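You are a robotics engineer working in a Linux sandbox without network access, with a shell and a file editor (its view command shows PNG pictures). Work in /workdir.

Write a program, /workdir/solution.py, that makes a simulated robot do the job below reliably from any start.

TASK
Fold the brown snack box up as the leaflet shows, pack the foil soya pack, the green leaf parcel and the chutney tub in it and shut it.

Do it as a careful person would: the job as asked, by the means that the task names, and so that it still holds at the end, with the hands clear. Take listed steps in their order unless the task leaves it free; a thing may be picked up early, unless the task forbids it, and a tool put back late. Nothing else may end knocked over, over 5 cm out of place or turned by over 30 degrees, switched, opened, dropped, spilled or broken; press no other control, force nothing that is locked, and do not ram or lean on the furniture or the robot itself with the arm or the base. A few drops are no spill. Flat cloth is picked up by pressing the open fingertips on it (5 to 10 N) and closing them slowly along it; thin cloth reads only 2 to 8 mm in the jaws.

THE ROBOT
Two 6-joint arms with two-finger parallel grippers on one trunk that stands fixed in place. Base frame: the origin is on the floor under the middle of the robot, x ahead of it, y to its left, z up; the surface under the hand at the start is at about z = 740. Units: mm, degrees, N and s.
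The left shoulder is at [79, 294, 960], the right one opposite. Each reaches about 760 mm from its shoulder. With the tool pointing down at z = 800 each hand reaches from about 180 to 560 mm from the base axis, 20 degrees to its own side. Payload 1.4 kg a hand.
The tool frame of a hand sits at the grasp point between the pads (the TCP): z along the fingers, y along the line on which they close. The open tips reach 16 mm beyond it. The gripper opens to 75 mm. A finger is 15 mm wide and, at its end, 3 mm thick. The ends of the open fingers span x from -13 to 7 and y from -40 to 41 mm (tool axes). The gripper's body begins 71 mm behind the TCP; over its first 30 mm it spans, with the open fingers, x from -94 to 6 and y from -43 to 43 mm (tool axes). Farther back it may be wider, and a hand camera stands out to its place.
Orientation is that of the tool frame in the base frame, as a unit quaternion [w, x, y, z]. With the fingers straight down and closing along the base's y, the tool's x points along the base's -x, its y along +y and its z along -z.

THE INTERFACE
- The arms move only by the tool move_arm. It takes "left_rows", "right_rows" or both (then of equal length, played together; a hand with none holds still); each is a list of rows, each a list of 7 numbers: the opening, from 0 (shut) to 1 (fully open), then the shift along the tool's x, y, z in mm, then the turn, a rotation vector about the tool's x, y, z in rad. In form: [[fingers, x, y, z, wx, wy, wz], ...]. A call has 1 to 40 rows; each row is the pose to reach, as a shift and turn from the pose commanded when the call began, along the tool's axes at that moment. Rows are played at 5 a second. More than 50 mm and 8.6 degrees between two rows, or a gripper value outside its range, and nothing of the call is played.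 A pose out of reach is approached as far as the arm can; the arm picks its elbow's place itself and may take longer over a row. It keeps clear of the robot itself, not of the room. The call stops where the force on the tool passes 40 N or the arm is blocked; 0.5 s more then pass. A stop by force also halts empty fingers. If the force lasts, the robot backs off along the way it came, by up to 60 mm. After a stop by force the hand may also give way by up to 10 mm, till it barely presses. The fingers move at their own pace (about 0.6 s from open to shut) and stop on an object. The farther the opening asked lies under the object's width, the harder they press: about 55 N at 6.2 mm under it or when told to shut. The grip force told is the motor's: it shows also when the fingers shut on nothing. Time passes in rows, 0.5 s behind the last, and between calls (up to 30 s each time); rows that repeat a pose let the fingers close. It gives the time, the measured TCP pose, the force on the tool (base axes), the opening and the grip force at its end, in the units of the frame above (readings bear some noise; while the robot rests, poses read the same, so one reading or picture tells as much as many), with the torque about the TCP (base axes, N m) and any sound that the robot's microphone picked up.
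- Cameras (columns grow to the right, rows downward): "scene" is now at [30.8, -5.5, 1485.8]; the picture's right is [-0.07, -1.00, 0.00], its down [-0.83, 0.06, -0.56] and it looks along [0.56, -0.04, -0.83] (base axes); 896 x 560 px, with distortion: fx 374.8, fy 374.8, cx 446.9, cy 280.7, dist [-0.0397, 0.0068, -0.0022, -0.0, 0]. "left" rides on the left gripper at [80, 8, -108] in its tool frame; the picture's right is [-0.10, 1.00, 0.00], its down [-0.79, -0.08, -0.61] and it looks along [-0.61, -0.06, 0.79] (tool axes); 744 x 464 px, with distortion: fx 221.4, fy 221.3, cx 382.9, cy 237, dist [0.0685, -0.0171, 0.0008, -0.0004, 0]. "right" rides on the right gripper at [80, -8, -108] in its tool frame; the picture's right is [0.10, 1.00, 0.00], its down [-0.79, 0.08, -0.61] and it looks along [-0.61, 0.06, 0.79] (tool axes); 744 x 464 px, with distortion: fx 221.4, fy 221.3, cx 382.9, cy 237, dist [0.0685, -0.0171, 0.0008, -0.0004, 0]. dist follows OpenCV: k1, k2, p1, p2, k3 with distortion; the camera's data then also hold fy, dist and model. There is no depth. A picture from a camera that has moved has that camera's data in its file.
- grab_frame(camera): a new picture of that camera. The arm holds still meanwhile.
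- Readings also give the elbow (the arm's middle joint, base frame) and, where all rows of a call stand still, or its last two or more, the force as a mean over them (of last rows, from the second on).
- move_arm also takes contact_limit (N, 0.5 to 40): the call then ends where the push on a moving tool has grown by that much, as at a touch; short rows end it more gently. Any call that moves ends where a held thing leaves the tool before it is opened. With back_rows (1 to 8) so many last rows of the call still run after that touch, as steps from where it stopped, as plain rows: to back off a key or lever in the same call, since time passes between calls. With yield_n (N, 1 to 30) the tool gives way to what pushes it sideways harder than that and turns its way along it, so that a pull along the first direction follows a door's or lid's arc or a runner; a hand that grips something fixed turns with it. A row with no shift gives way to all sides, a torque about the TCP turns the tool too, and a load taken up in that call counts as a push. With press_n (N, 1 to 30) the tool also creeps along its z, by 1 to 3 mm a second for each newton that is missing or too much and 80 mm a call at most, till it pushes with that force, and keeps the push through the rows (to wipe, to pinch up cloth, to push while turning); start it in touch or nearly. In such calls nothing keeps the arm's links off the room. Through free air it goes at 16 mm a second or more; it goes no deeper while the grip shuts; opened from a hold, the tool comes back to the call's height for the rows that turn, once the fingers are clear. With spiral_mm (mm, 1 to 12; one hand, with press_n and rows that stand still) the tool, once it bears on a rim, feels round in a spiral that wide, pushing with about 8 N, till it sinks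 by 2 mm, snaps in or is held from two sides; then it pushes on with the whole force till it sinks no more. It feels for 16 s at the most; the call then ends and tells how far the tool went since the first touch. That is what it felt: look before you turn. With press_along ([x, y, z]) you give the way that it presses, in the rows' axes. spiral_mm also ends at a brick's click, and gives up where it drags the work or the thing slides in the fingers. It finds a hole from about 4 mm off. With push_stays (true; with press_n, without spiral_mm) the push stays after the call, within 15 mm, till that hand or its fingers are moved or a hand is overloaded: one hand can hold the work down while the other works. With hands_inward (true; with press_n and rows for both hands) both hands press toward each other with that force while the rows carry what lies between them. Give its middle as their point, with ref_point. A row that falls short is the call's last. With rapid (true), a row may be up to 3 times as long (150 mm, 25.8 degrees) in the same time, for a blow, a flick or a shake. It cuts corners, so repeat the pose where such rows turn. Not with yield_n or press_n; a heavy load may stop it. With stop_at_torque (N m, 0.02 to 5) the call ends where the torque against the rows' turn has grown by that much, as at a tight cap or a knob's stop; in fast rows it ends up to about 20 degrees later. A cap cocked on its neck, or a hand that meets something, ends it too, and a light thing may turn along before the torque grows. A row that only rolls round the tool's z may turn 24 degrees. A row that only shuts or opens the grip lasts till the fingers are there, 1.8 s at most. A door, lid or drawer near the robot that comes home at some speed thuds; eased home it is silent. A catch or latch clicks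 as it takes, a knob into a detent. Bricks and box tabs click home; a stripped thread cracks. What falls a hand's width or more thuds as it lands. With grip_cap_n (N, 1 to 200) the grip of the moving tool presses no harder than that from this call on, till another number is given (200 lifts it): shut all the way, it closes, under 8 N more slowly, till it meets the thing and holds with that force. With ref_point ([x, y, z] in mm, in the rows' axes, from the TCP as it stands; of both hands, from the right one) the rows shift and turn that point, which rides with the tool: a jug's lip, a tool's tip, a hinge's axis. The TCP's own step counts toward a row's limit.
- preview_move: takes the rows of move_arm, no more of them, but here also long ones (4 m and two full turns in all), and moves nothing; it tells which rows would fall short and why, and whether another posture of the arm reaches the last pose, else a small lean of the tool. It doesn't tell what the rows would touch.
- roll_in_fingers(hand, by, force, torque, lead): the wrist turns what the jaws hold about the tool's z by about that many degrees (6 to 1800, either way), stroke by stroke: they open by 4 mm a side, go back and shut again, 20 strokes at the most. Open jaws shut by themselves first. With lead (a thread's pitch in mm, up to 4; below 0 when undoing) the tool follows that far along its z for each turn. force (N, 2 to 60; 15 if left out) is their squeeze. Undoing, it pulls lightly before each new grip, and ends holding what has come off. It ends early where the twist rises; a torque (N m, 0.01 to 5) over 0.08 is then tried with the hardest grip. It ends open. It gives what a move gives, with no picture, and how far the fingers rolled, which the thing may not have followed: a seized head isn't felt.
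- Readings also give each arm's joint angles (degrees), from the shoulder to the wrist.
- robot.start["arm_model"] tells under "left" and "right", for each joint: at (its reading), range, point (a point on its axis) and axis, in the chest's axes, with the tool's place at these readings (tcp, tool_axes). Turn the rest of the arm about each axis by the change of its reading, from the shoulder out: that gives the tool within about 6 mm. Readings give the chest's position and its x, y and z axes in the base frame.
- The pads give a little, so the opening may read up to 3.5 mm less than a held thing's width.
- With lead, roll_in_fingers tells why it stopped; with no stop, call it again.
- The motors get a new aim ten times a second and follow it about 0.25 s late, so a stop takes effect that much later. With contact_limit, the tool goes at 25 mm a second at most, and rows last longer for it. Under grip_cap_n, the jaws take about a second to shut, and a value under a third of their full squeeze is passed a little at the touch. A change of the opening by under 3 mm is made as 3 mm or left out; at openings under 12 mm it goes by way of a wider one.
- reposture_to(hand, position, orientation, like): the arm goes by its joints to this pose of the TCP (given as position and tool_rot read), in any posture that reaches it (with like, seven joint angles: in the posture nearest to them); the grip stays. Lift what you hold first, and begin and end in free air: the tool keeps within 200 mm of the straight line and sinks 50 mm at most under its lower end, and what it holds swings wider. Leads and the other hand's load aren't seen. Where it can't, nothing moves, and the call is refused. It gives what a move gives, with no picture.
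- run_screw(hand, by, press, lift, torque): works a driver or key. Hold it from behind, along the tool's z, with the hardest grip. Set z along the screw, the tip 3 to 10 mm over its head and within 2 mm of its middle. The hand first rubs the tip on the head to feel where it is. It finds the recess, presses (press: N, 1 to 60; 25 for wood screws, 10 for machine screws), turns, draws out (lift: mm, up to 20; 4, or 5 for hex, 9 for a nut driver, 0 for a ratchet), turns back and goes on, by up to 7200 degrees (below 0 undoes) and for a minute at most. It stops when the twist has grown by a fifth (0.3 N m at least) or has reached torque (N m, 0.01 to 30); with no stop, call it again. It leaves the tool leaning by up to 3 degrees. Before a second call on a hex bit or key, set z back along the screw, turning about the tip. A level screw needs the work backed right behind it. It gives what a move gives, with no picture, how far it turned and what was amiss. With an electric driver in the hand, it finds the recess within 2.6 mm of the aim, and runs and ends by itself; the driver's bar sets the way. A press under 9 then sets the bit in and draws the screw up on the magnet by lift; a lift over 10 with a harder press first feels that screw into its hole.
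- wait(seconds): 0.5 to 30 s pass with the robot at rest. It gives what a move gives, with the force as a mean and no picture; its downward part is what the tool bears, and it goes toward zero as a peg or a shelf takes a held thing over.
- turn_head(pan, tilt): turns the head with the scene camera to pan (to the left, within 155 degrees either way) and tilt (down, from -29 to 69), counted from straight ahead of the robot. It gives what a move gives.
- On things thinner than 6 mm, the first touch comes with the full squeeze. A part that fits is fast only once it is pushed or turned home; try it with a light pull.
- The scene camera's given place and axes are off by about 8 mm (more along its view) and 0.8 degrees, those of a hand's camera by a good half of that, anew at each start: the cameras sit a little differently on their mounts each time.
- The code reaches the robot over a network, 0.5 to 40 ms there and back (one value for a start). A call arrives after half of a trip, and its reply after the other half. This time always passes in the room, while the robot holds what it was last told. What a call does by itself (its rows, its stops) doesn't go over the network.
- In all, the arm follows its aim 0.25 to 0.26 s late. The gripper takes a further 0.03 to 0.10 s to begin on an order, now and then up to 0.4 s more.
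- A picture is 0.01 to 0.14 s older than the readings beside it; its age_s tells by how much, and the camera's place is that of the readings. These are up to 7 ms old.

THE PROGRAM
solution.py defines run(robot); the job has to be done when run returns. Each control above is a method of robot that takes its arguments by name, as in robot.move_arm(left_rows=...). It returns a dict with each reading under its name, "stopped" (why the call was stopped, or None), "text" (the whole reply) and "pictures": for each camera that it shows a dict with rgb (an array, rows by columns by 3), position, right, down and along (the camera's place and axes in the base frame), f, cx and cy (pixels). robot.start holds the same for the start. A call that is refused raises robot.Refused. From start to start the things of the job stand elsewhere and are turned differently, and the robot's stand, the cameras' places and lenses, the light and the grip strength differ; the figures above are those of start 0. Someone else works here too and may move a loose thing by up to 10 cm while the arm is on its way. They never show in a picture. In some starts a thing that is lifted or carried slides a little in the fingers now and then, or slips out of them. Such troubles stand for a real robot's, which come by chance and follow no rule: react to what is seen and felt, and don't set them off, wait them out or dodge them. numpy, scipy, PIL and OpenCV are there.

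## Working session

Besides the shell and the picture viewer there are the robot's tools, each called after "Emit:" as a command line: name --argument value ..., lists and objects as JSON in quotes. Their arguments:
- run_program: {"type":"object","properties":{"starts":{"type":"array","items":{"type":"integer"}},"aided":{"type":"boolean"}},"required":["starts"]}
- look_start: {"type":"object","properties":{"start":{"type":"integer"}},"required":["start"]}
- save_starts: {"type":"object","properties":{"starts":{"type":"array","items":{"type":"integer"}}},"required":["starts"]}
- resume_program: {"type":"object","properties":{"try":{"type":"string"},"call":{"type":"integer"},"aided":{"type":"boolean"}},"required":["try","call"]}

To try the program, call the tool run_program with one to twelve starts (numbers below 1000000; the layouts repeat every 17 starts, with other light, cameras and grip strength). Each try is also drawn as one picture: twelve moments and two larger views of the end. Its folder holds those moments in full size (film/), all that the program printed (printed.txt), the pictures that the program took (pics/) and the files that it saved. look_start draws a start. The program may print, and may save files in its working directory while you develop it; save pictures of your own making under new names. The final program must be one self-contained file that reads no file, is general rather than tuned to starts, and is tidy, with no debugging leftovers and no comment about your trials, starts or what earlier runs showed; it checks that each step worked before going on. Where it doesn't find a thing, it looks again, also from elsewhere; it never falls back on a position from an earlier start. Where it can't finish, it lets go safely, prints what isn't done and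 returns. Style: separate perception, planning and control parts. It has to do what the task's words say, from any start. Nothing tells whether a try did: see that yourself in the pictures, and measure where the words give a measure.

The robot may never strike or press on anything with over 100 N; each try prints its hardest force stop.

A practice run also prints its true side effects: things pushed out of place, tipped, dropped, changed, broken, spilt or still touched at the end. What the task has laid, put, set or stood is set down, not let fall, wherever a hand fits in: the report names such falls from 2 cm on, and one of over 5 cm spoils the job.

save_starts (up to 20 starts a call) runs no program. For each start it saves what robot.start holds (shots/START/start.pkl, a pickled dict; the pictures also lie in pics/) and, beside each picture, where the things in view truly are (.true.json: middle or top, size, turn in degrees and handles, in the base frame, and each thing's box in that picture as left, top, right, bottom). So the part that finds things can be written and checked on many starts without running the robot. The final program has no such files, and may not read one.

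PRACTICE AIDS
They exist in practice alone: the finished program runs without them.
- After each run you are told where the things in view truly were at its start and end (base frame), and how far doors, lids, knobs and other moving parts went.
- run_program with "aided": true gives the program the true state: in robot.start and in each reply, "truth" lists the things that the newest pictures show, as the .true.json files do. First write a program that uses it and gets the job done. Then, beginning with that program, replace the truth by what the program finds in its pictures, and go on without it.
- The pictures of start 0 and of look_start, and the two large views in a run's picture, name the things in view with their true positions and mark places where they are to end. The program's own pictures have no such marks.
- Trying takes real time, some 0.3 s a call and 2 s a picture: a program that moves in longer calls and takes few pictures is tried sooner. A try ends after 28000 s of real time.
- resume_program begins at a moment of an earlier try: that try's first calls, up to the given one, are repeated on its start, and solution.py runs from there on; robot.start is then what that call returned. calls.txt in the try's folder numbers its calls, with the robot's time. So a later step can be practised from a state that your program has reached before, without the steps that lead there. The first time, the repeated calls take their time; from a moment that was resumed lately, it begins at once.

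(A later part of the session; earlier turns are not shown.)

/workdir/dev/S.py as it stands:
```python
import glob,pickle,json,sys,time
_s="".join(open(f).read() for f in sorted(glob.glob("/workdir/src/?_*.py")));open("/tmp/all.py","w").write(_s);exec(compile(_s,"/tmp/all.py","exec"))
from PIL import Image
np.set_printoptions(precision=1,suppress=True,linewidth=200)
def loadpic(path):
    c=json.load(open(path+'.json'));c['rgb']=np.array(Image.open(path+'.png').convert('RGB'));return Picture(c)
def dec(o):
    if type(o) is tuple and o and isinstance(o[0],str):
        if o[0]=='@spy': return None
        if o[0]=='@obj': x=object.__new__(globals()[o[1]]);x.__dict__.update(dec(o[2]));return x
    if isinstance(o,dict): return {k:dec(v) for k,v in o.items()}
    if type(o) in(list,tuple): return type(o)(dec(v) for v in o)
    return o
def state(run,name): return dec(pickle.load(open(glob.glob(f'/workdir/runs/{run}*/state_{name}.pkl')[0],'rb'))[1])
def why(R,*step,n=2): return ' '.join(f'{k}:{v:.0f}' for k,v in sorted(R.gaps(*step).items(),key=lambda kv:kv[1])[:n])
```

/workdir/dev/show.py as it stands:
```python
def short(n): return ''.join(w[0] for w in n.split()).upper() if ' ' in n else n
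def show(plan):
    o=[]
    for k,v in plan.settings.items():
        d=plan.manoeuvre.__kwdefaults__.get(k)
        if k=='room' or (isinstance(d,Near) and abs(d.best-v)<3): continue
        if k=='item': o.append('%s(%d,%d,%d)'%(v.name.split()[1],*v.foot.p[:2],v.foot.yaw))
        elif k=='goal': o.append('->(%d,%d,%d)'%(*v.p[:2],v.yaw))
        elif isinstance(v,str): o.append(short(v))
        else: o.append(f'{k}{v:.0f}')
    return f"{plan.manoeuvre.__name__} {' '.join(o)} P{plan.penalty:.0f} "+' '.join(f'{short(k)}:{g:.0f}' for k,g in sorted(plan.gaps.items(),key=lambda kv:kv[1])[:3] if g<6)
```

```bash
cd /workdir/dev; sed -i 's/Aim((270, 435 \* SIDE\[hand\], 955), attitude(0, 36, 112 \* SIDE\[hand\])/Aim((270, 435 * SIDE[hand], 950), attitude(0, 31, 120 * SIDE[hand])/' ../src/c_planning.py; export OMP_NUM_THREADS=1 Q=22; (timeout 560 python dry.py 0,1,2,3,4,5,6,7,8 > /tmp/d1.txt 2>&1 & timeout 560 python dry.py 9,10,11,12,13,14,15,16 > /tmp/d2.txt 2>&1; wait); cat /tmp/d1.txt /tmp/d2.txt | sed 's/   */ /g;s/ fold_ / f /g;s/ fold_ / f /g' | grep -v 'back ear' | cut -c1-220 | head -90
```

```text
LAYOUT 0 table 283.0 487.0 leaflet [ 608. -345.] -37 421
 set_a set_a pry transit left table -67 at 0/18
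 pry transit left table -69 at 0/18
 pry transit left table -69 at 0/18
 slide creas pry transit right table -48 at 0/19
 pry transit right table -49 at 0/19
 pry transit right table -49 at 0/19
 raise slide f slide f f pack pack pack shut_ calls 339 rows 3107 cpu 54
LAYOUT 1 table 185.0 400.0 leaflet [ 626. -175.] -5 433
 set_a set_a pry transit right table -39 at 0/21
 pry transit right table -39 at 0/21
 pry transit right table -40 at 0/21
 creas slide pry transit right table -32 at 0/19
 pry transit right table -34 at 0/19
 pry transit right table -29 at 0/19
 transit right table -20 at 0/13
 raise slide f slide f f pack pack pack shut_ calls 340 rows 3157 cpu 52
LAYOUT 2 table 247.0 356.0 leaflet [ 600. -410.] -28 388
 set_a set_a set_a pry transit right table -60 at 0/19
 pry transit right table -60 at 0/19
 pry transit right table -62 at 0/19
 creas pry transit right table -19 at 0/20
 pry transit right table -18 at 0/20
 slide pry transit left table -71 at 0/18
 raise slide f slide f f pack pack pack shut_ calls 350 rows 3184 cpu 53
LAYOUT 3 table 266.0 342.0 leaflet [ 524. -477.] -34 386
 set_a set_a set_a pry right yaw90 tilt-25 along26 lean34 RS P23 
 transit right table -53 at 0/21
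 pry right yaw90 tilt-25 along23 lean34 RS P23 
 transit right table -54 at 0/21
 pry right yaw90 tilt-25 along24 lean33 RS P23 
 transit right table -56 at 0/21
 slide creas pry transit right table -52 at 0/20
 pry transit right table -52 at 0/20
 pry transit right table -52 at 0/20
 raise slide f slide f f pack pack pack shut_ calls 341 rows 3106 cpu 53
LAYOUT 4 table 148.0 421.0 leaflet [ 513. -211.] 13 442
 set_a set_a set_a pry transit right table -28 at 0/22
 pry transit right table -28 at 0/22
 pry transit right table -29 at 0/22
 creas slide pry transit right table -35 at 0/19
 pry transit right table -35 at 0/19
 pry transit right table -36 at 0/19
 transit right table -17 at 0/13
 raise slide left yaw-90 percent87 ->(392,63,-26) FW P53 BAL:-8
 f slide f f pack pack pack shut_ calls 350 rows 3163 cpu 63
LAYOUT 5 table 190.0 388.0 leaflet [ 521. -393.] -28 442
 set_a set_a pry transit right table -34 at 0/19
 pry transit right table -34 at 0/19
 pry transit right table -34 at 0/19
 creas pry transit right table -33 at 0/17
 pry transit right table -31 at 0/17
 pry transit right table -43 at 0/16
 raise slide f slide f f pack pack pack shut_ calls 330 rows 3011 cpu 50
LAYOUT 6 table 241.0 461.0 leaflet [ 704. -225.] 8 437
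 set_a set_a pry transit right table -59 at 0/20
 pry transit right table -59 at 0/20
 pry transit right table -61 at 0/20
 creas pry transit right table -59 at 0/17
 pry transit right table -60 at 0/17
 pry transit right table -62 at 0/17
 raise slide f slide f f pack pack pack shut_ calls 330 rows 3029 cpu 49
LAYOUT 7 table 188.0 520.0 leaflet [628. 33.] -19 452
 set_a pry transit left table -50 at 0/22
 pry transit left table -51 at 0/22
 pry transit left table -51 at 0/22
 creas slide pry transit right table -13 at 0/19
 pry transit right table -15 at 0/19
 pry transit right table -15 at 0/19
 raise slide f slide f f pack pack pack shut_ calls 329 rows 3041 cpu 53
LAYOUT 8 table 281.0 351.0 leaflet [ 746. -159.] -4 421
 set_a set_a rake set_a pry right yaw90 tilt-12 lean24 RS P25 
 transit right table -37 at 0/21
 pry right yaw90 tilt-17 lean25 RS P25 
 transit right table -42 at 0/20
 pry right yaw90 tilt-15 lean24 RS P26 
 transit right table -42 at 0/21
 slide creas pry transit right table -52 at 0/20
 pry transit right table -52 at 0/20
 pry transit right table -53 at 0/20
 raise slide f slide f f pack pack pack shut_ calls 338 rows 3068 cpu 49
LAYOUT 9 table 178.0 347.0 leaflet [ 522. -453.] -27 422
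 set_a set_a rake rake set_a pry transit right table -36 at 0/18
 pry transit right table -36 at 0/18
 pry transit right table -36 at 0/18
 creas slide pry transit right table -45 at 0/17
 pry transit right table -45 at 0/18
 pry transit right table -51 at 0/17
 raise slide f slide f f pack pack pack shut_ calls 362 rows 3293 cpu 56
LAYOUT 10 table 248.0 306.0 leaflet [ 627. -553.] -20 225
```

```bash
cd /workdir; ls; ls dev src; wc -l src/*; cat /tmp/d2.txt | head -150
```

```text
dev
pics
runs
shots
solution.py
src
start0
dev:
L
S.py
build.py
cal.pkl
cal3.pkl
col.py
dry.py
ed.py
fake.py
fing.py
lg.py
lib0.py
log.pkl
maps.py
mont.py
old
old_src
outl.py
p1.py
pnp.py
shots.pkl
show.py
trk.py
vis.py

src:
a_geometry.py
b_perception.py
c_planning.py
d_manoeuvres.py
e_control.py
f_job.py
  373 src/a_geometry.py
  370 src/b_perception.py
  321 src/c_planning.py
  403 src/d_manoeuvres.py
  243 src/e_control.py
  258 src/f_job.py
 1968 total
LAYOUT 9 table 178.0 347.0 leaflet [ 522. -453.] -27 422
   set_a   set_a   rake   rake   set_a   pry      transit right table -36 at 0/18
   pry      transit right table -36 at 0/18
   pry      transit right table -36 at 0/18
   creas   slide   pry      transit right table -45 at 0/17
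   pry      transit right table -45 at 0/18
   pry      transit right table -51 at 0/17
   creas   slide   fold_   fold_   fold_   fold_   slide   roll_      transit right left back ear -3 at 2/17
      transit right right back ear -8 at 0/15
   raise   slide   fold_   slide   fold_   fold_   pack   pack   pack   shut_   calls 362 rows 3293 cpu 56
LAYOUT 10 table 248.0 306.0 leaflet [ 627. -553.] -20 225
   set_a   set_a   rake   rake   rake   rake   rake   rake   rake   rake   rakeFAILED the chutney tub cannot be brought into reach
   calls 75 rows 651 cpu 13
LAYOUT 11 table 292.0 294.0 leaflet [ 728. -204.] 1 305
   set_a   set_a   rake   rake   rake   rake   rake   rake   rake   rake   rakeFAILED the green leaf parcel cannot be brought into reach
   calls 75 rows 662 cpu 15
LAYOUT 12 table 251.0 458.0 leaflet [ 648. -360.] -27 339
   set_a   set_a   pry      transit left table -74 at 0/19
   pry      transit left table -71 at 0/18
   pry      transit left table -82 at 0/19
   creas   slide   pry      transit right table -43 at 0/21
   pry      transit right table -43 at 0/21
   pry      transit right table -43 at 0/21
   creas   fold_   fold_   fold_   fold_   slide   roll_      transit right left back ear -3 at 2/17
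      transit right right back ear -8 at 0/15
   raise   slide   fold_   slide   fold_   fold_   pack   pack   pack   shut_   calls 331 rows 3065 cpu 47
LAYOUT 13 table 144.0 411.0 leaflet [ 603. -102.] 1 436
   set_a   set_a   pry      transit right table -49 at 0/22
   pry      transit right table -49 at 0/22
   pry      transit right table -49 at 0/22
   creas   slide   pry      transit right table -48 at 0/17
   pry      transit right table -45 at 0/17
   pry      transit right table -51 at 0/17
   creas   slide   fold_   fold_   fold_   fold_   slide   roll_      transit right left back ear -8 at 2/17
      transit right right back ear -4 at 0/15
   raise   slide   fold_   slide   fold_   fold_   pack   pack flip0 end180 spin-90 turn62 lean10 soya(253,271,-18) P54 RS:-8 stand:-0
   pack   shut_   calls 340 rows 3148 cpu 53
LAYOUT 14 table 284.0 372.0 leaflet [ 765. -342.] 2 415
   set_a   set_a   rake   rake   rake   rake   rake   rake   pry      transit right table -81 at 0/20
   pry      transit right table -82 at 0/20
   pry      transit right table -83 at 0/20
   creas   slide   pry      transit left table -71 at 0/19
   pry      transit left table -72 at 0/19
   pry      transit left table -74 at 0/19
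   creas   slide   fold_   fold_   fold_   fold_   slide   roll_      transit right left back ear -3 at 2/17
      transit right right back ear -8 at 0/15
   raise   slide   fold_   slide   fold_   fold_   pack   pack   pack   shut_   calls 376 rows 3542 cpu 66
LAYOUT 15 table 230.0 402.0 leaflet [ 584. -432.] -33 374
   set_a   set_a   rake   rake   set_a   pry      transit left table -99 at 0/19
   pry      transit left table -99 at 0/19
   pry      transit left table -98 at 0/19
   creas   slide   pry      transit right table -43 at 0/21
   pry      transit right table -43 at 0/21
   pry      transit right table -43 at 0/21
   creas   fold_   fold_   fold_   fold_   slide   roll_      transit right left back ear -6 at 2/9
      transit right table -20 at 0/13
   raise   slide   fold_   slide   fold_   fold_   pack   pack   pack   shut_   calls 354 rows 3290 cpu 51
LAYOUT 16 table 191.0 454.0 leaflet [ 593. -133.] 12 425
   set_a   set_a   pry      transit right table -28 at 0/19
   pry      transit right table -28 at 0/19
   pry      transit right table -28 at 0/19
   creas   slide   pry      transit right table -42 at 0/21
   pry      transit right table -26 at 0/15
   pry      transit right table -31 at 0/15
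   creas   slide   fold_   fold_   fold_   fold_   slide   roll_      transit right left back ear -8 at 2/17
      transit right right back ear -4 at 0/15
   raise   slide   fold_   slide   fold_   fold_   pack   pack   pack   shut_   calls 340 rows 3088 cpu 52
```

```bash
cd /workdir; cat src/a_geometry.py src/b_perception.py
```

```text
"""Fold a snack box from its flat blank, pack three items in it and shut it.

The file has five parts: geometry (poses, the arms, the box), perception, planning, control and
the job itself. Units are mm, degrees and N.
"""
import re
from contextlib import suppress
from functools import cached_property, lru_cache
from itertools import product

import cv2
import numpy as np
from scipy.ndimage import map_coordinates
from scipy.spatial.transform import Rotation

# ======================================================================================
# Geometry: poses, arm kinematics and the model of the box
# ======================================================================================

X, Y, Z = np.eye(3)
HANDS = ("left", "right")
SIDE = {"left": 1, "right": -1}
OTHER = {"left": "right", "right": "left"}
TABLE_Z = 740.0
JAW_SPAN = 75.0
TIP_LENGTH = 16.0


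class Failed(Exception):
    """A step of the job could not be done."""


def unit(vectors):
    vectors = np.asarray(vectors, float)
    return vectors / (np.linalg.norm(vectors, axis=-1, keepdims=True) + 1e-12)


def dot(first, second):
    return np.sum(first * second, -1, keepdims=True)


def sin(degrees):
    return np.sin(np.radians(degrees))


def cos(degrees):
    return np.cos(np.radians(degrees))


def acos(ratio):
    return np.degrees(np.arccos(np.clip(ratio, -1, 1)))


def atan2(y, x):
    return np.degrees(np.arctan2(y, x))


def wrap(degrees, period=360):
    return (degrees + period / 2) % period - period / 2


def rotation(axis, degrees=1.0):
    return cv2.Rodrigues(np.radians(np.asarray(axis, float) * degrees))[0]


class Pose:
    """A rigid transform. Calling it maps points; `@` composes."""

    def __init__(self, p=(0, 0, 0), R=None):
        self.p = np.array(p, float)
        self.R = np.eye(3) if R is None else R

    def __call__(self, points):
        return np.asarray(points, float) @ self.R.T + self.p

    def __matmul__(self, other):
        return Pose(self(other.p), self.R @ other.R)

    def inverse(self):
        return Pose(-self.R.T @ self.p, self.R.T)

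    def shifted(self, shift):
        return Pose(self.p + shift, self.R)

    def nudged(self, step):
        """This pose after a shift and a turn along its own axes."""
        return self @ Pose(step[:3], rotation(step[3:]))

    def step_to(self, other):
        turn = Rotation.from_matrix(self.R.T @ other.R).as_rotvec()
        return np.r_[self.R.T @ (other.p - self.p), np.degrees(turn)]

    @property
    def yaw(self):
        return atan2(self.R[1, 0], self.R[0, 0])


def on_table(x, y, yaw):
    return Pose((x, y, TABLE_Z), rotation(Z, yaw))


def turn_about(point, axis, degrees):
    R = rotation(axis, degrees)
    return Pose(point - R @ np.asarray(point, float), R)


class Block:
    """A cuboid, given by the pose of its middle and its size."""

    def __init__(self, pose, size):
        self.pose, self.size = pose, np.array(size, float)

    def distances(self, points):
        """Below 0 for points inside."""
        outside = np.abs(self.pose.inverse()(points)) - self.size / 2
        return np.linalg.norm(np.maximum(outside, 0), axis=-1) + np.minimum(outside.max(-1), 0)

    @property
    def outline(self):
        return self.pose(self.size / 2 * list(product((-1, -0.5, 0, 0.5, 1), (-1, 0, 1), [0])))


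# ---- the arms ----
# These functions take one pose or a stack of them.

JOINT_RANGE = np.array([[-148, 173], [-88, 118], [2, 175], [-88, 88], [2, 178], [-118, 118]])
JOINT_STIFFNESS = np.array([80, 80, 80, 10, 10, 10.0])  # N m / rad
UPPER_ARM, FOREARM, WRIST_LINK, ELBOW_BEND = 264.0, 252.2, 74.0, 13.77
WRIST_IN_TOOL = np.array([-44.0, 0.0, -166.3])


def arm_root(hand):
    return np.array([60.0, 300.0 * SIDE[hand], 960.0])


def arm_chain(hand, joints):
    """The tool's pose, and a point on and the direction of each joint's axis."""
    side, q = SIDE[hand], np.transpose(joints)[..., None]
    radial, lateral = X * cos(q[0]) - side * Y * sin(q[0]), Y * cos(q[0]) + side * X * sin(q[0])

    def link(pitch):
        return radial * sin(pitch) + Z * cos(pitch)

    shoulder = arm_root(hand) + 20 * radial
    elbow = shoulder + UPPER_ARM * link(q[1])
    knuckle = elbow + FOREARM * link(q[1] + q[2] - ELBOW_BEND)
    ahead, across = link(q[1] + q[2] + q[3]), link(q[1] + q[2] + q[3] + 90)
    wrist = knuckle + WRIST_LINK * ahead
    swing, roll = side * (90 - q[4]), -side * q[5]
    sideways, fingers = lateral * cos(swing) + ahead * sin(swing), ahead * cos(swing) - lateral * sin(swing)
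    R = np.stack([across * cos(roll) + sideways * sin(roll), sideways * cos(roll) - across * sin(roll), fingers], -1)
    points = np.stack(np.broadcast_arrays(arm_root(hand), shoulder, elbow, knuckle, wrist, wrist), -2)
    axes = np.stack(np.broadcast_arrays(-side * Z, lateral, lateral, lateral, -side * across, -side * fingers), -2)
    return Pose(wrist - R @ WRIST_IN_TOOL, R), points, axes


def arm_joints(hand, tool, offsets=0.0):
    """The joint readings for a tool pose, and how far they stay inside the arm's limits."""
    side = SIDE[hand]
    wrist = tool.p + tool.R @ WRIST_IN_TOOL - arm_root(hand)
    heading = atan2(wrist[..., 1:2], wrist[..., :1])
    radial, lateral = X * cos(heading) + Y * sin(heading), Y * cos(heading) - X * sin(heading)
    fingers = tool.R[..., 2]
    pitch = atan2(dot(fingers, radial), fingers[..., 2:]) % 360
    reach, height = dot(wrist, radial) - WRIST_LINK * sin(pitch) - 20, wrist[..., 2:] - WRIST_LINK * cos(pitch)
    span = np.hypot(reach, height)
    shoulder = 90 - atan2(height, reach) - acos((UPPER_ARM**2 + span**2 - FOREARM**2) / (2 * UPPER_ARM * span))
    elbow = 180 + ELBOW_BEND - acos((UPPER_ARM**2 + FOREARM**2 - span**2) / (2 * UPPER_ARM * FOREARM))
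    across = radial * cos(pitch) - Z * sin(pitch)
    q = np.concatenate([-side * heading, shoulder, elbow, pitch - shoulder - elbow,
                        90 + side * (90 - acos(dot(fingers, lateral))),
                        side * atan2(dot(across, tool.R[..., 1]), dot(across, tool.R[..., 0]))], -1) - offsets
    margins = [q - JOINT_RANGE[:, 0], JOINT_RANGE[:, 1] - q, (UPPER_ARM + FOREARM - span) / 2]
    return q, np.concatenate(margins, -1).min(-1)


def load_strain(hand, joints, point, force, moment):
    """The degrees by which the joints give when a point of the tool exerts a force and a moment (N m)."""
    tool, points, axes = arm_chain(hand, joints)
    place = tool.p + (tool.R @ point[..., None])[..., 0]
    moments = np.cross(place[..., None, :] - points, force[..., None, :]) / 1000 + moment[..., None, :]
    return np.degrees(np.sum(moments * axes, -1) / JOINT_STIFFNESS)


# ---- the box ----
# Its frame lies on the table under the middle of the base: u across the box toward its left side,
# v toward the front wall, z up.

CARD = 3.0
SIDE_U, SIDE_EDGE, EAR_V, EAR_END = 86.7, 139.1, 88.0, 148.1
WALL_V, WALL_TOP_V, INNER_V, INNER_END = 91.5, 144.5, 151.5, 202.5
LID_V, FLAP_V, FLAP_END, WING_U, WING_EDGE = -145.0, -317.5, -361.3, 82.0, 126.7

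HALF_OUTLINE = [(30.5, 202.4), (32, 205.4), (62, 205.4), (63.5, 202.4), (80.9, 202.4), (83.7, 151.5),
                (89.5, 148.1), (127.3, 148.1), (137.3, 128), (137.3, 89), (139.1, 88), (139.1, -88), (137.2, -89),
                (137.2, -128), (127.3, -148.1), (100, -148.1), (90, -149), (98.9, -158.1), (109, -169),
                (119, -184.7), (126.7, -200.3), (126.7, -292.8), (84.1, -309.4), (76.9, -317.4), (65.4, -361.3)]
OUTLINE = np.array(HALF_OUTLINE + [(-u, v) for u, v in HALF_OUTLINE[::-1]], float)


def outline_samples(spacing=4.0):
    """Points along the straight stretches of the blank's outline, with their outward normals."""
    points, normals = [], []
    for a, b in zip(OUTLINE, np.roll(OUTLINE, -1, 0)):
        length, along = np.linalg.norm(b - a), unit(b - a)
        if length > 14:
            for s in np.linspace(3, length - 3, int(length / spacing)):
                points.append([*(a + s * along), 0])
                normals.append([-along[1], along[0], 0])
    return np.array(points), np.array(normals)


class Panel:
    """A flat part of the blank that turns about a crease on its parent."""

    def __init__(self, parent, crease, heading, corners):
        self.parent = parent
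        self.crease = Pose((*crease, 0), rotation(Z, heading))  # x leads out along the unfolded panel
        self.corners = np.array([(u, v, CARD / 2) for u, v in corners], float)
        self.length = self.crease.inverse()(self.corners)[:, 0].max()
        normals = unit(np.cross(np.roll(self.corners, -1, 0) - self.corners, Z))
        self.normals = normals * np.sign(np.sum(normals * (self.corners - self.corners.mean(0)), 1))[:, None]
        edges = np.c_[self.normals, -np.sum(self.corners * self.normals, 1)]
        self.planes = np.vstack([[0, 0, 1, -CARD / 2], np.resize(edges, (6, 4))])  # its own, then those of its edges


def make_panels():
    def strip(v0, half0, v1, half1):
        return [(half0, v0), (half1, v1), (-half1, v1), (-half0, v0)]

    panels = {
        "base": Panel(None, (0, 0), 0, strip(-WALL_V, SIDE_U, WALL_V, SIDE_U)),
        "front wall": Panel("base", (0, WALL_V), 90, strip(WALL_V, 88, WALL_TOP_V, 88)),
        "wall top": Panel("front wall", (0, WALL_TOP_V), 90, strip(WALL_TOP_V, 84, INNER_V, 84)),
        "inner wall": Panel("wall top", (0, INNER_V), 90, strip(INNER_V, 83.7, INNER_END, 81)),
        "back wall": Panel("base", (0, -WALL_V), -90, strip(-WALL_V, 86.7, LID_V, 86.7)),
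        "lid": Panel("back wall", (0, LID_V), -90, strip(LID_V, WING_U, FLAP_V, WING_U)),
        "flap": Panel("lid", (0, FLAP_V), -90, strip(FLAP_V, 77, FLAP_END, 65.4)),
    }
    wing = [(WING_U, -150), (99, -158), (119, -185), (WING_EDGE, -200), (WING_EDGE, -293), (WING_U, -310)]
    ear = [(89.5, EAR_V), (137.3, EAR_V), (137.3, 128), (127.3, EAR_END), (89.5, EAR_END)]
    for name, sign in (("left", 1), ("right", -1)):
        heading = 90 - 90 * sign
        side = [(SIDE_U, EAR_V), (SIDE_EDGE, EAR_V), (SIDE_EDGE, -EAR_V), (SIDE_U, -EAR_V)]
        panels[name + " side"] = Panel("base", (sign * SIDE_U, 0), heading, np.multiply(side, [sign, 1]))
        panels[name + " wing"] = Panel("lid", (sign * WING_U, -246), heading, np.multiply(wing, [sign, 1]))
        for end, way in (("front", 1), ("back", -1)):
            panels[f"{name} {end} ear"] = Panel(name + " side", (sign * 113.4, way * EAR_V), 90 * way,
                                                np.multiply(ear, [sign, way]))
    return panels


PANELS = make_panels()
SIDES = ("right side", "left side")
FRONT_STRIP = ("front wall", "wall top", "inner wall")
LID_PARTS = ("back wall", "lid", "flap", "left wing", "right wing")


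def carried_by(names):
    """These panels and all that hang on them."""
    children = [name for name, panel in PANELS.items() if panel.parent in names]
    return [*names, *carried_by(children)] if children else list(names)


@lru_cache(maxsize=20000)
def folded_panel(name, angles):
    """A panel's placement, planes and corners in the box's frame, for the creases from it down to the base."""
    panel, placement = PANELS[name], Pose()
    if panel.parent:
        fold = turn_about(panel.crease(CARD / 2 * Z), -panel.crease.R[:, 1], angles[0])
        placement = folded_panel(panel.parent, angles[1:])[0] @ fold
    normals = panel.planes[:, :3] @ placement.R.T
    return placement, np.c_[normals, panel.planes[:, 3] - normals @ placement.p], placement(panel.corners)


class Box:
    """Where the box lies and how far each of its creases is folded."""

    def __init__(self, pose, angles=None):
        self.pose = pose
        self.angles = {**dict.fromkeys(PANELS, 0.0), **(angles or {})}

    def folded(self, angles):
        return Box(self.pose, {**self.angles, **angles})

    def moved(self, pose):
        return Box(pose, self.angles)

    def lineage(self, name):
        return () if name == "base" else (self.angles[name], *self.lineage(PANELS[name].parent))

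    def placement(self, name):
        """Maps points of the flat blank on this panel to where they are now."""
        return self.pose @ folded_panel(name, self.lineage(name))[0]

    def crease(self, name, along=0.0):
        """The frame of a panel's crease, fixed to its parent: x outward, y along it, z to the inside."""
        return self.placement(PANELS[name].parent) @ PANELS[name].crease @ Pose(along * Y)

    def corners(self, name):
        return self.placement(name)(PANELS[name].corners)

    @cached_property
    def parts(self):
        return [folded_panel(name, self.lineage(name)) for name in PANELS]

    @cached_property
    def raised(self):
        """For each panel, whether it stands off the table."""
        return np.array([corners[:, 2].max() > 8 for _, _, corners in self.parts])

    @property
    def landmarks(self):
        """Points a little inside the base, and the lid if that lies flat, at which no table should be seen."""
        flat = [name for name, raised in zip(PANELS, self.raised) if name in ("base", "lid") and not raised]
        rings = [0.85 * corners + 0.15 * corners.mean(0) for corners in map(self.corners, flat)]
        return np.vstack([np.linspace(ring, np.roll(ring, 1, 0), 10, endpoint=False).reshape(-1, 3) for ring in rings])

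    def offsets(self, points):
        """For each panel and point: its height over the panel, then how far it is beyond each edge."""
        planes = np.array([planes for _, planes, _ in self.parts])
        return planes[..., :3] @ self.pose.inverse()(points).T + planes[..., 3:]

    def distances(self, points):
        """From each panel to each point."""
        offsets = self.offsets(points)
        return np.hypot(offsets[:, 0], np.maximum(offsets[:, 1:].max(1), 0)) - CARD / 2


class Rim:
    """Points along the edges and creases of all panels."""

    def __init__(self, spacing):
        rows, self.names = [], []
        for name, panel in PANELS.items():
            hinges = [child.crease.inverse() for child in PANELS.values() if child.parent == name]
            for a, b, normal in zip(panel.corners, np.roll(panel.corners, -1, 0), panel.normals):
                count = int(np.linalg.norm(b - a) / spacing)
                if all(abs(hinge((a + b) / 2)[0]) > 1 for hinge in hinges):
                    on_crease = abs(panel.crease.inverse()((a + b) / 2)[0]) < 1
                    rows += [(a + (k + 0.5) / count * (b - a), unit(b - a), normal, on_crease) for k in range(count)]
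                    self.names += [name] * count
        self.points, self.along, self.outward, self.on_crease = map(np.array, zip(*rows))
        self.owner = np.array([list(PANELS).index(name) for name in self.names])

    def of(self, box):
        """The points on a box, with the directions along the edge and out of the panel."""
        R = box.pose.R @ np.array([placement.R for placement, _, _ in box.parts])
        p = box.pose([placement.p for placement, _, _ in box.parts])
        points, along, outward = np.einsum("nij,knj->kni", R[self.owner], [self.points, self.along, self.outward])
< truncated lines 351-441 >
...residuals(x + step) - r) / 0.01 for step in np.eye(len(x)) * 0.01], 1)
        weighted = J / (1 + (r / scale)**2)[:, None]
        covariance = np.linalg.inv(weighted.T @ J + stiffness)
        x -= covariance @ (weighted.T @ r + stiffness @ x)
    return x, covariance


def card_edges(picture, pixels, normals, reach):
    """Where card gives way to table along each normal, and whether it does."""
    steps = np.arange(-reach - 3, reach + 3.1, 0.5)
    lines = sample(picture.warmth, pixels[:, None] + normals[:, None] * steps[:, None])
    inner, outer = lines[:, :-12], lines[:, 12:]
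    fall = np.where((inner > 0.03) & (outer < -0.04), lines[:, 4:-8] - lines[:, 8:-4], 0)
    rows, best = np.arange(len(pixels)), fall.argmax(1)
    inner, outer = inner[rows, best, None], outer[rows, best, None]
    cover = np.clip((lines[rows[:, None], best[:, None] + np.arange(13)] - outer) / (inner - outer + 1e-9), 0, 1)
    offset = steps[best] + (cover.sum(1) - 0.5) / 2
    return pixels + normals * offset[:, None], fall[rows, best] > 0.04


def locate_camera(picture, guess, prior=(20, 20, 20, 6, 6, 6), reaches=(26, 16, 8, 4, 3, 2)):
    """A camera's pose in the frame of the flat blank and its covariance, or None."""
    points, outward = outline_samples()
    points[:, 2] = CARD * (np.sum((guess.p - points) * outward, 1) < 0)
    x = np.zeros(6)
    for reach in reaches:
        pixels, normals = picture.image_normals(points, np.cross(Z, outward), outward, guess.nudged(x))
        edges, found = card_edges(picture, pixels, normals, reach)
        if found.sum() < 60:
            return None

        def misses(x):
            return np.sum((picture.project(points[found], guess.nudged(x)) - edges[found]) * normals[found], 1)

        x, covariance = robust_fit(misses, x, prior, 0.3 + reach / 8)
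    if np.mean(np.abs(misses(x)) < 1) < 0.75:
        return None
    return guess.nudged(x), covariance


def locate_mount(pictures, guess):
    """A hand camera's true pose in its tool frame, from the outline of the open fingers."""
    corners = np.array([(6, 56.6, -35), (6, 44.6, -4), (6, 42.1, 15), (7.6, 38.3, 16), (7.6, 39.7, 16),
                        (7.6, 37.5, 16), (-5.7, 37.5, 16), (-31.2, 37.5, -20)]) - [1.5, 0, 0.8]
    points, along = [], []
    for side in (1, -1):
        finger = corners * [1, side, 1]
        for a, b, count in ((0, 1, 8), (1, 2, 8), (4, 3, 3), (5, 6, 5), (6, 7, 12)):
            points += [finger[a] + t * (finger[b] - finger[a]) for t in np.linspace(0.2, 0.8, count)]
            along += [side * unit(finger[b] - finger[a])] * count
    points, along = np.array(points), np.array(along)
    picture = pictures[0]
    brightness = np.mean([p.rgb.max(2) for p in pictures], 0)
    x = np.zeros(6)
    for reach in (22, 14, 8, 4, 3):
        pixels = picture.project(points, guess.nudged(x))
        normals = unit(picture.project(points + along, guess.nudged(x)) - pixels)[:, ::-1] * [-1, 1]
        steps = np.arange(-reach, reach + 0.1, 0.25)
        lines = sample(brightness, pixels[:, None] + normals[:, None] * steps[:, None], order=3)
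        edges = pixels + normals * steps[np.gradient(lines, axis=1).argmax(1), None]
        x, _ = robust_fit(lambda x: 2 * np.sum((picture.project(points, guess.nudged(x)) - edges) * normals, 1),
                          x, [5, 5, 5, 0.4, 0.4, 0.4], reach / 2)
    return guess.nudged(x)


class ArmCalibration:
    """Tells where a tool truly is from where its motors read it.

    The model has an offset for each joint, an error of the arm's root, give under the arm's own
    weight and a correction of the camera's mount. It is fitted to views of the flat blank.
    """

    PRIOR = np.r_[[2.5] * 6, 16, 10, 2, 0.4, 1.0, 1.0, 0.7, 6.0, [1.2] * 3, [0.2] * 3]
    SCATTER = np.diag(np.square([0.7, 0.7, 0.7, 0.15, 0.15, 0.15]))

    def __init__(self, hand, mount):
        self.hand, self.mount = hand, mount
        self.params = np.zeros(len(self.PRIOR))
        self.views = []

    def sag(self, q, params):
        tool, points, axes = arm_chain(self.hand, q)
        return -np.cross(axes, tool([-25, 0, -100]) - points)[:, 2] / 1000 * np.repeat(params[12:14], 3)

    def true_pose(self, q, params=None):
        params = self.params if params is None else params
        tool = arm_chain(self.hand, q + params[:6] + self.sag(q, params))[0]
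        root = Pose(arm_root(self.hand))
        return root.nudged(params[6:12]) @ root.inverse() @ tool

    def unbent_joints(self, tool):
        """The readings for a true pose of the tool if the arm had no weight, and their margin."""
        root = Pose(arm_root(self.hand))
        return arm_joints(self.hand, root @ root.nudged(self.params[6:12]).inverse() @ tool, self.params[:6])

    def joints_for(self, tool):
        """The readings at which the tool is truly at this pose."""
        q = self.unbent_joints(tool)[0]
        return q - self.sag(q, self.params)

    def camera(self, q, params=None):
        params = self.params if params is None else params
        return self.true_pose(q, params) @ self.mount.nudged(params[14:])

    def add_view(self, q, camera, covariance):
        whitening = np.linalg.inv(np.linalg.cholesky(0.25 * covariance + self.SCATTER))
        self.views.append((q, camera, whitening))

        def misses(params):
            return np.concatenate([w @ seen.step_to(self.camera(at, params)) for at, seen, w in self.views])

        for scale in (100, 3):
            self.params, _ = robust_fit(misses, self.params, self.PRIOR, scale, rounds=1)


def disc(diameter):
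    return cv2.getStructuringElement(cv2.MORPH_ELLIPSE, (int(diameter) | 1,) * 2)


def contours(mask):
    """The outlines of a mask's patches, the largest first."""
    found = cv2.findContours(mask.astype(np.uint8), cv2.RETR_EXTERNAL, cv2.CHAIN_APPROX_NONE)[0]
    return sorted(found, key=cv2.contourArea, reverse=True)


class TopView:
    """A picture as seen from straight above, for things at one height over the table."""

    STEP, CORNER = 1.5, np.array([100.0, -850.0])

    def __init__(self, picture, height=0.0):
        self.picture = picture
        cells = np.stack(np.meshgrid(np.arange(560), np.arange(1000)), -1)
        self.points = np.insert(self.CORNER + self.STEP * cells, 2, TABLE_Z + height, axis=-1)

    def mask(self, colour):
        return self.picture.shows(colour, self.points)

    def cleaned(self, mask, widest_gap, least_width):
        mask = cv2.morphologyEx(mask.astype(np.uint8), cv2.MORPH_CLOSE, disc(widest_gap / self.STEP))
        return cv2.morphologyEx(mask, cv2.MORPH_OPEN, disc(least_width / self.STEP)) > 0

    def outlines(self, mask):
        return [np.float32(self.CORNER + self.STEP * contour[:, 0]) for contour in contours(mask)]


def enclosing_rectangle(outline):
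    """The pose (x along its length), length and width of the least rectangle round an outline."""
    middle, (first, second), yaw = cv2.minAreaRect(outline)
    return on_table(*middle, wrap(yaw + 90 * (first < second), 180)), max(first, second), min(first, second)


def find_table(picture):
    """The space over and under the table's top, or None."""
    view = TopView(picture)
    patches = [patch for patch in view.outlines(view.cleaned(view.mask("table"), 0, 15)) if cv2.contourArea(patch) > 3e4]
    if not patches:
        return None
    pose, length, width = enclosing_rectangle(np.vstack(patches))
    return Block(pose, (length, width, 1000))


def find_leaflet(picture, table):
    """The leaflet's board, which leans back from its lower edge; or None."""
    view = TopView(picture)
    patches = view.outlines(view.cleaned(view.mask("pale") & (table.distances(view.points) < 0), 12, 0))
    if not patches or cv2.contourArea(patches[0]) < 1e4:
        return None
    hull = cv2.approxPolyDP(cv2.convexHull(patches[0]), 5, True)[:, 0]
    left, right = max(zip(hull, np.roll(hull, -1, 0)), key=lambda edge: edge[0][1] - edge[1][1])
    board = on_table(*(left + right) / 2, atan2(*(left - right)[::-1]) - 90) @ Pose(R=rotation(Y, 30))
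    return Block(board @ Pose((70, 0, 150)), (150, np.linalg.norm(left - right) + 20, 320))


def find_blank(picture, table):
    """The rough pose of the flat blank, or None."""
    view = TopView(picture)
    patches = view.outlines(view.cleaned(view.mask("card") & (table.distances(view.points) < 5), 12, 20))
    if not patches or cv2.contourArea(patches[0]) < 8e4:
        return None
    middle, _, _ = enclosing_rectangle(patches[0])
    return on_table(*middle.p[:2], wrap(middle.yaw - 90, 180)) @ Pose(-(INNER_END + FLAP_END) / 2 * Y)


def find_items(picture, table):
    """The things to pack that the picture shows whole, by name."""
    tops, middles = TopView(picture, ITEM_HEIGHT - 2), TopView(picture, ITEM_HEIGHT / 2)
    red = tops.mask("red")
    lid = tops.cleaned(red, 0, 22)
    label = (tops.mask("pale") | red) & (cv2.dilate(lid.astype(np.uint8), disc(5)) == 0)
    masks = {TUB: lid, SOYA: tops.cleaned(label, 10, 12), LEAF: middles.cleaned(middles.mask("leaf"), 12, 12)}
    items = {}
    for name, mask in masks.items():
        for pose, *size in map(enclosing_rectangle, tops.outlines(mask)):
            if np.abs(np.subtract(size, ITEM_SIZES[name])).max() < 20 and table.distances(pose.p) < 0:
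                items.setdefault(name, Item(name, on_table(*pose.p[:2], 0) if name == TUB else pose))
    return items


class BoxView:
    """Compares a model of the box with one picture."""

    RIM = Rim(6.0)

    def __init__(self, picture):
        self.picture = picture
        over_table = np.zeros(picture.warmth.shape, np.uint8)
        patches = [patch for patch in contours(picture.masks["table"]) if cv2.contourArea(patch) > 1500]
        if patches:
            cv2.fillConvexPoly(over_table, cv2.convexHull(np.vstack(patches)), 1)
        self.evidence = np.where(picture.masks["pale"], -1, np.clip((picture.warmth - 0.01) / 0.07, -1, over_table))

    def cover(self, box):
        """The area of card less the area of table within the box's silhouette."""
        silhouette = np.zeros(self.evidence.shape, np.uint8)
        corners = box.pose([np.resize(corners, (6, 3)) for _, _, corners in box.parts])
        for panel, pixels in zip(PANELS.values(), self.picture.project(corners)):
            if pixels.min() > -1000:
                cv2.fillConvexPoly(silhouette, np.int32(16 * pixels[:len(panel.corners)]), 1, shift=4)
        left, top, width, height = cv2.boundingRect(silhouette)
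        window = np.s_[top:top + height, left:left + width]
        return np.sum(self.evidence[window] * silhouette[window])

    def visible_edges(self, box):
        """Which points of the rim the camera sees, their pixels and their normals in the picture."""
        points, along, outward = self.RIM.of(box)
        at_point, at_camera = box.offsets(points), box.offsets([self.picture.camera.p])
        share = at_point[:, :1] / (at_point[:, :1] - at_camera[:, :1] + 1e-9)
        crossing = (at_point + share * (at_camera - at_point))[:, 1:].max(1)
        hidden = (share[:, 0] > 0) & (share[:, 0] < 1) & (np.abs(at_point[:, 0]) > 2) & (crossing < 1)
        flat = np.array([box.angles[name] < 25 for name in PANELS])[self.RIM.owner]
        seen = ~(hidden.any(0) | (flat & self.RIM.on_crease))
        return seen, *self.picture.image_normals(points[seen], along[seen], outward[seen])

    def edge_strength(self, pixels, normals, reach):
        """Steps along each normal, and how much the picture looks like an edge of card there."""
        steps = np.arange(-reach - 1, reach + 1.1, 0.5)
        line = pixels[:, None] + normals[:, None] * steps[:, None]
        warmth, light = sample(self.picture.warmth, line), sample(self.picture.light, line)
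        cooling = np.maximum(warmth[:, :-4] - warmth[:, 4:], 0)
        return steps[2:-2], np.hypot(cooling / 0.07, (light[:, :-4] - light[:, 4:]) / 0.2)

    def agreement(self, box):
        """For each visible point of the rim: above 0 where the picture bears it out."""
        steps, strength = self.edge_strength(*self.visible_edges(box)[1:], 1.5)
        return np.max(np.tanh(strength**2) * (1 - (steps / 2.5)**2), 1) - 0.3

    def edge_misses(self, box, reach):
        """Finds the edges near the box's rim. Gives a function that tells by how much a box misses them."""
        seen, pixels, normals = self.visible_edges(box)
        steps, strength = self.edge_strength(pixels, normals, reach)
        weights = (strength / (strength.max(1, keepdims=True) + 1e-9))**6 + 1e-9
        weights *= np.abs(steps - steps[strength.argmax(1), None]) < 1.3
        edges = pixels + normals * (weights @ steps / weights.sum(1))[:, None]
        trust = np.clip(strength.max(1) - 0.4, 0, 1)
        return lambda other: trust * dot(self.picture.project(self.RIM.of(other)[0][seen]) - edges, normals)[:, 0]


class BoxTracker:
    """Fits the pose and the creases of the box to pictures from several cameras."""

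    MOVES = np.array([[x, y, 0, 0, 0, turn / 3] for x, y, turn in np.vstack([np.eye(3), -np.eye(3)])])

    def __init__(self, pictures):
        self.views = [BoxView(picture) for picture in pictures]

    def cover(self, box):
        return sum(view.cover(box) for view in self.views)

    def agreement(self, box):
        return np.concatenate([view.agreement(box) for view in self.views])

    def score(self, box):
        return self.cover(box) / 8 + self.agreement(box).sum()

    def slide_to_fit(self, box, steps):
        for step in steps:
            while True:
                best = max([box] + [box.moved(box.pose.nudged(step * move)) for move in self.MOVES], key=self.cover)
                if best is box:
                    break
                box = best
        return box

    def refine(self, box, free, reaches):
        def changed(x):
            return Box(box.pose.nudged([x[0], x[1], 0, 0, 0, x[2]]),
                       {**box.angles, **{name: box.angles[name] + turn for name, turn in zip(free, x[3:])}})

        x = np.zeros(3 + len(free))
        for reach in reaches:
            measures = [view.edge_misses(changed(x), reach) for view in self.views]
            x, _ = robust_fit(lambda x: np.concatenate([misses(changed(x)) for misses in measures]),
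                              x, [10, 10, 4] + [4] * len(free), 0.3 + reach / 6, rounds=2)
        return changed(x)

    def track(self, box, doubts=()):
        """The box as it is now, from what it should be. Each doubt lists angles that some creases may have."""
        for measure, steps in ((self.cover, (32, 16, 8)), (self.cover, (8, 4, 2)), (self.score, ())):
            for guesses in doubts:
                box = max([box] + [box.folded(angles) for angles in guesses], key=measure)
            box = self.refine(self.slide_to_fit(box, steps), [], (3,))
        return self.refine(box, [name for guesses in doubts for name in guesses[0]], (3, 2, 1.5))
```

```bash
cd /workdir; sed -n 345,373p src/a_geometry.py; sed -n 1,75p src/b_perception.py
```

```text
    def of(self, box):
        """The points on a box, with the directions along the edge and out of the panel."""
        R = box.pose.R @ np.array([placement.R for placement, _, _ in box.parts])
        p = box.pose([placement.p for placement, _, _ in box.parts])
        points, along, outward = np.einsum("nij,knj->kni", R[self.owner], [self.points, self.along, self.outward])
        return points + p[self.owner], along, outward


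COARSE_RIM = Rim(22.0)


# ---- the things to pack ----

ITEM_HEIGHT = 21.0
TUB, SOYA, LEAF = "chutney tub", "foil soya pack", "green leaf parcel"
ITEM_SIZES = {TUB: (48.0, 48.0), SOYA: (106.0, 54.0), LEAF: (110.0, 40.0)}


class Item(Block):
    """One of the things to pack. Its foot is the pose under its middle, x along its length."""

    def __init__(self, name, foot):
        super().__init__(foot.shifted(ITEM_HEIGHT / 2 * Z), (*ITEM_SIZES[name], ITEM_HEIGHT))
        self.name, self.foot, self.width = name, foot, ITEM_SIZES[name][1]

    @property
    def landmarks(self):
        return Block(self.pose, self.size - [26, 18, 0]).outline


# ======================================================================================
# Perception
# ======================================================================================

class Picture:
    """A camera picture with its lens model. Without a better pose, it takes the one the robot gives."""

    TABLE_COLOUR = np.float32([80, 104, 88])  # light and colour cast are scaled to give this

    def __init__(self, data, camera=None):
        self.focal = np.array([data["f"], data.get("fy", data["f"])], float)
        self.centre = np.array([data["cx"], data["cy"]], float)
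        self.dist = np.array(data.get("dist", np.zeros(5)), float)
        axes = np.array([data["right"], data["down"], data["along"]], float).T
        self.camera = camera or Pose(data["position"], Rotation.from_matrix(axes).as_matrix())
        rgb = cv2.GaussianBlur(np.asarray(data["rgb"], np.float32), (0, 0), 0.7)
        greenish = (rgb[..., 1] > np.max(rgb * [1.14, 0, 1], 2) + 3) & (rgb[..., 2] > 0.65 * rgb[..., 1])
        self.rgb = rgb * self.TABLE_COLOUR / np.median(rgb[greenish], 0) if greenish.mean() > 0.02 else rgb
        red, green = self.rgb[..., 0], self.rgb[..., 1]
        self.warmth = (red - green) / (red + green + 20)  # above 0 on card, below 0 on the table
        self.light = np.log(red + green + 30)

    @cached_property
    def masks(self):
        red, green, blue = np.moveaxis(self.rgb, 2, 0)
        leaf = (green > 1.25 * red) & (green > 1.7 * blue)
        table = (self.warmth < -0.06) & (blue < 1.1 * green) & (green > 40) & ~leaf
        pale = (self.warmth > -0.05) & (blue > 0.73 * red) & (green > 120)
        card = (self.warmth > 0.055) & (self.warmth < 0.25) & ~pale
        return {"leaf": leaf, "table": table, "pale": pale, "card": card, "red": self.warmth > 0.25}

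    def shows(self, colour, points):
        """Whether the picture has this colour at each point."""
        return sample(self.masks[colour].astype(np.float32), self.project(points)) > 0.5

    def project(self, points, camera=None):
        """The pixels of points; those that are not in front of the camera land far outside."""
        local = (camera or self.camera).inverse()(points)
        in_front = local[..., 2] > 0.42 * np.linalg.norm(local, axis=-1)
        depth = np.where(in_front, local[..., 2], np.inf)
        x, y = local[..., 0] / depth, local[..., 1] / depth
        k1, k2, p1, p2, k3 = self.dist
        r2 = x * x + y * y
        scale = 1 + r2 * (k1 + r2 * (k2 + r2 * k3))
        bent = np.stack([x * scale + 2 * p1 * x * y + p2 * (r2 + 2 * x * x),
                         y * scale + p1 * (r2 + 2 * y * y) + 2 * p2 * x * y], -1)
        return np.where(in_front[..., None], bent * self.focal + self.centre, -1000.0)

    def image_normals(self, points, along, outward, camera=None):
        """Pixels of edge points, and the directions in the picture that lead out across the edge."""
        pixels, ahead, beside = self.project([points, points + along, points + outward], camera)
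        tangent, normal = unit(ahead - pixels), beside - pixels
        return pixels, unit(normal - tangent * dot(normal, tangent))


def sample(image, pixels, order=1):
    return map_coordinates(image, [pixels[..., 1], pixels[..., 0]], order=order, cval=0)


def robust_fit(residuals, x, prior, scale, rounds=4):
    """Gauss-Newton with Cauchy weights and a zero-mean prior. Gives the fit and its covariance."""
    x = np.array(x, float)
    stiffness = np.diag(1 / np.square(np.asarray(prior, float)))
    for _ in range(rounds):
        r = residuals(x)
        J = np.stack([(residuals(x + step) - r) / 0.01 for step in np.eye(len(x)) * 0.01], 1)
        weighted = J / (1 + (r / scale)**2)[:, None]
        covariance = np.linalg.inv(weighted.T @ J + stiffness)
        x -= covariance @ (weighted.T @ r + stiffness @ x)
    return x, covariance


def card_edges(picture, pixels, normals, reach):
```

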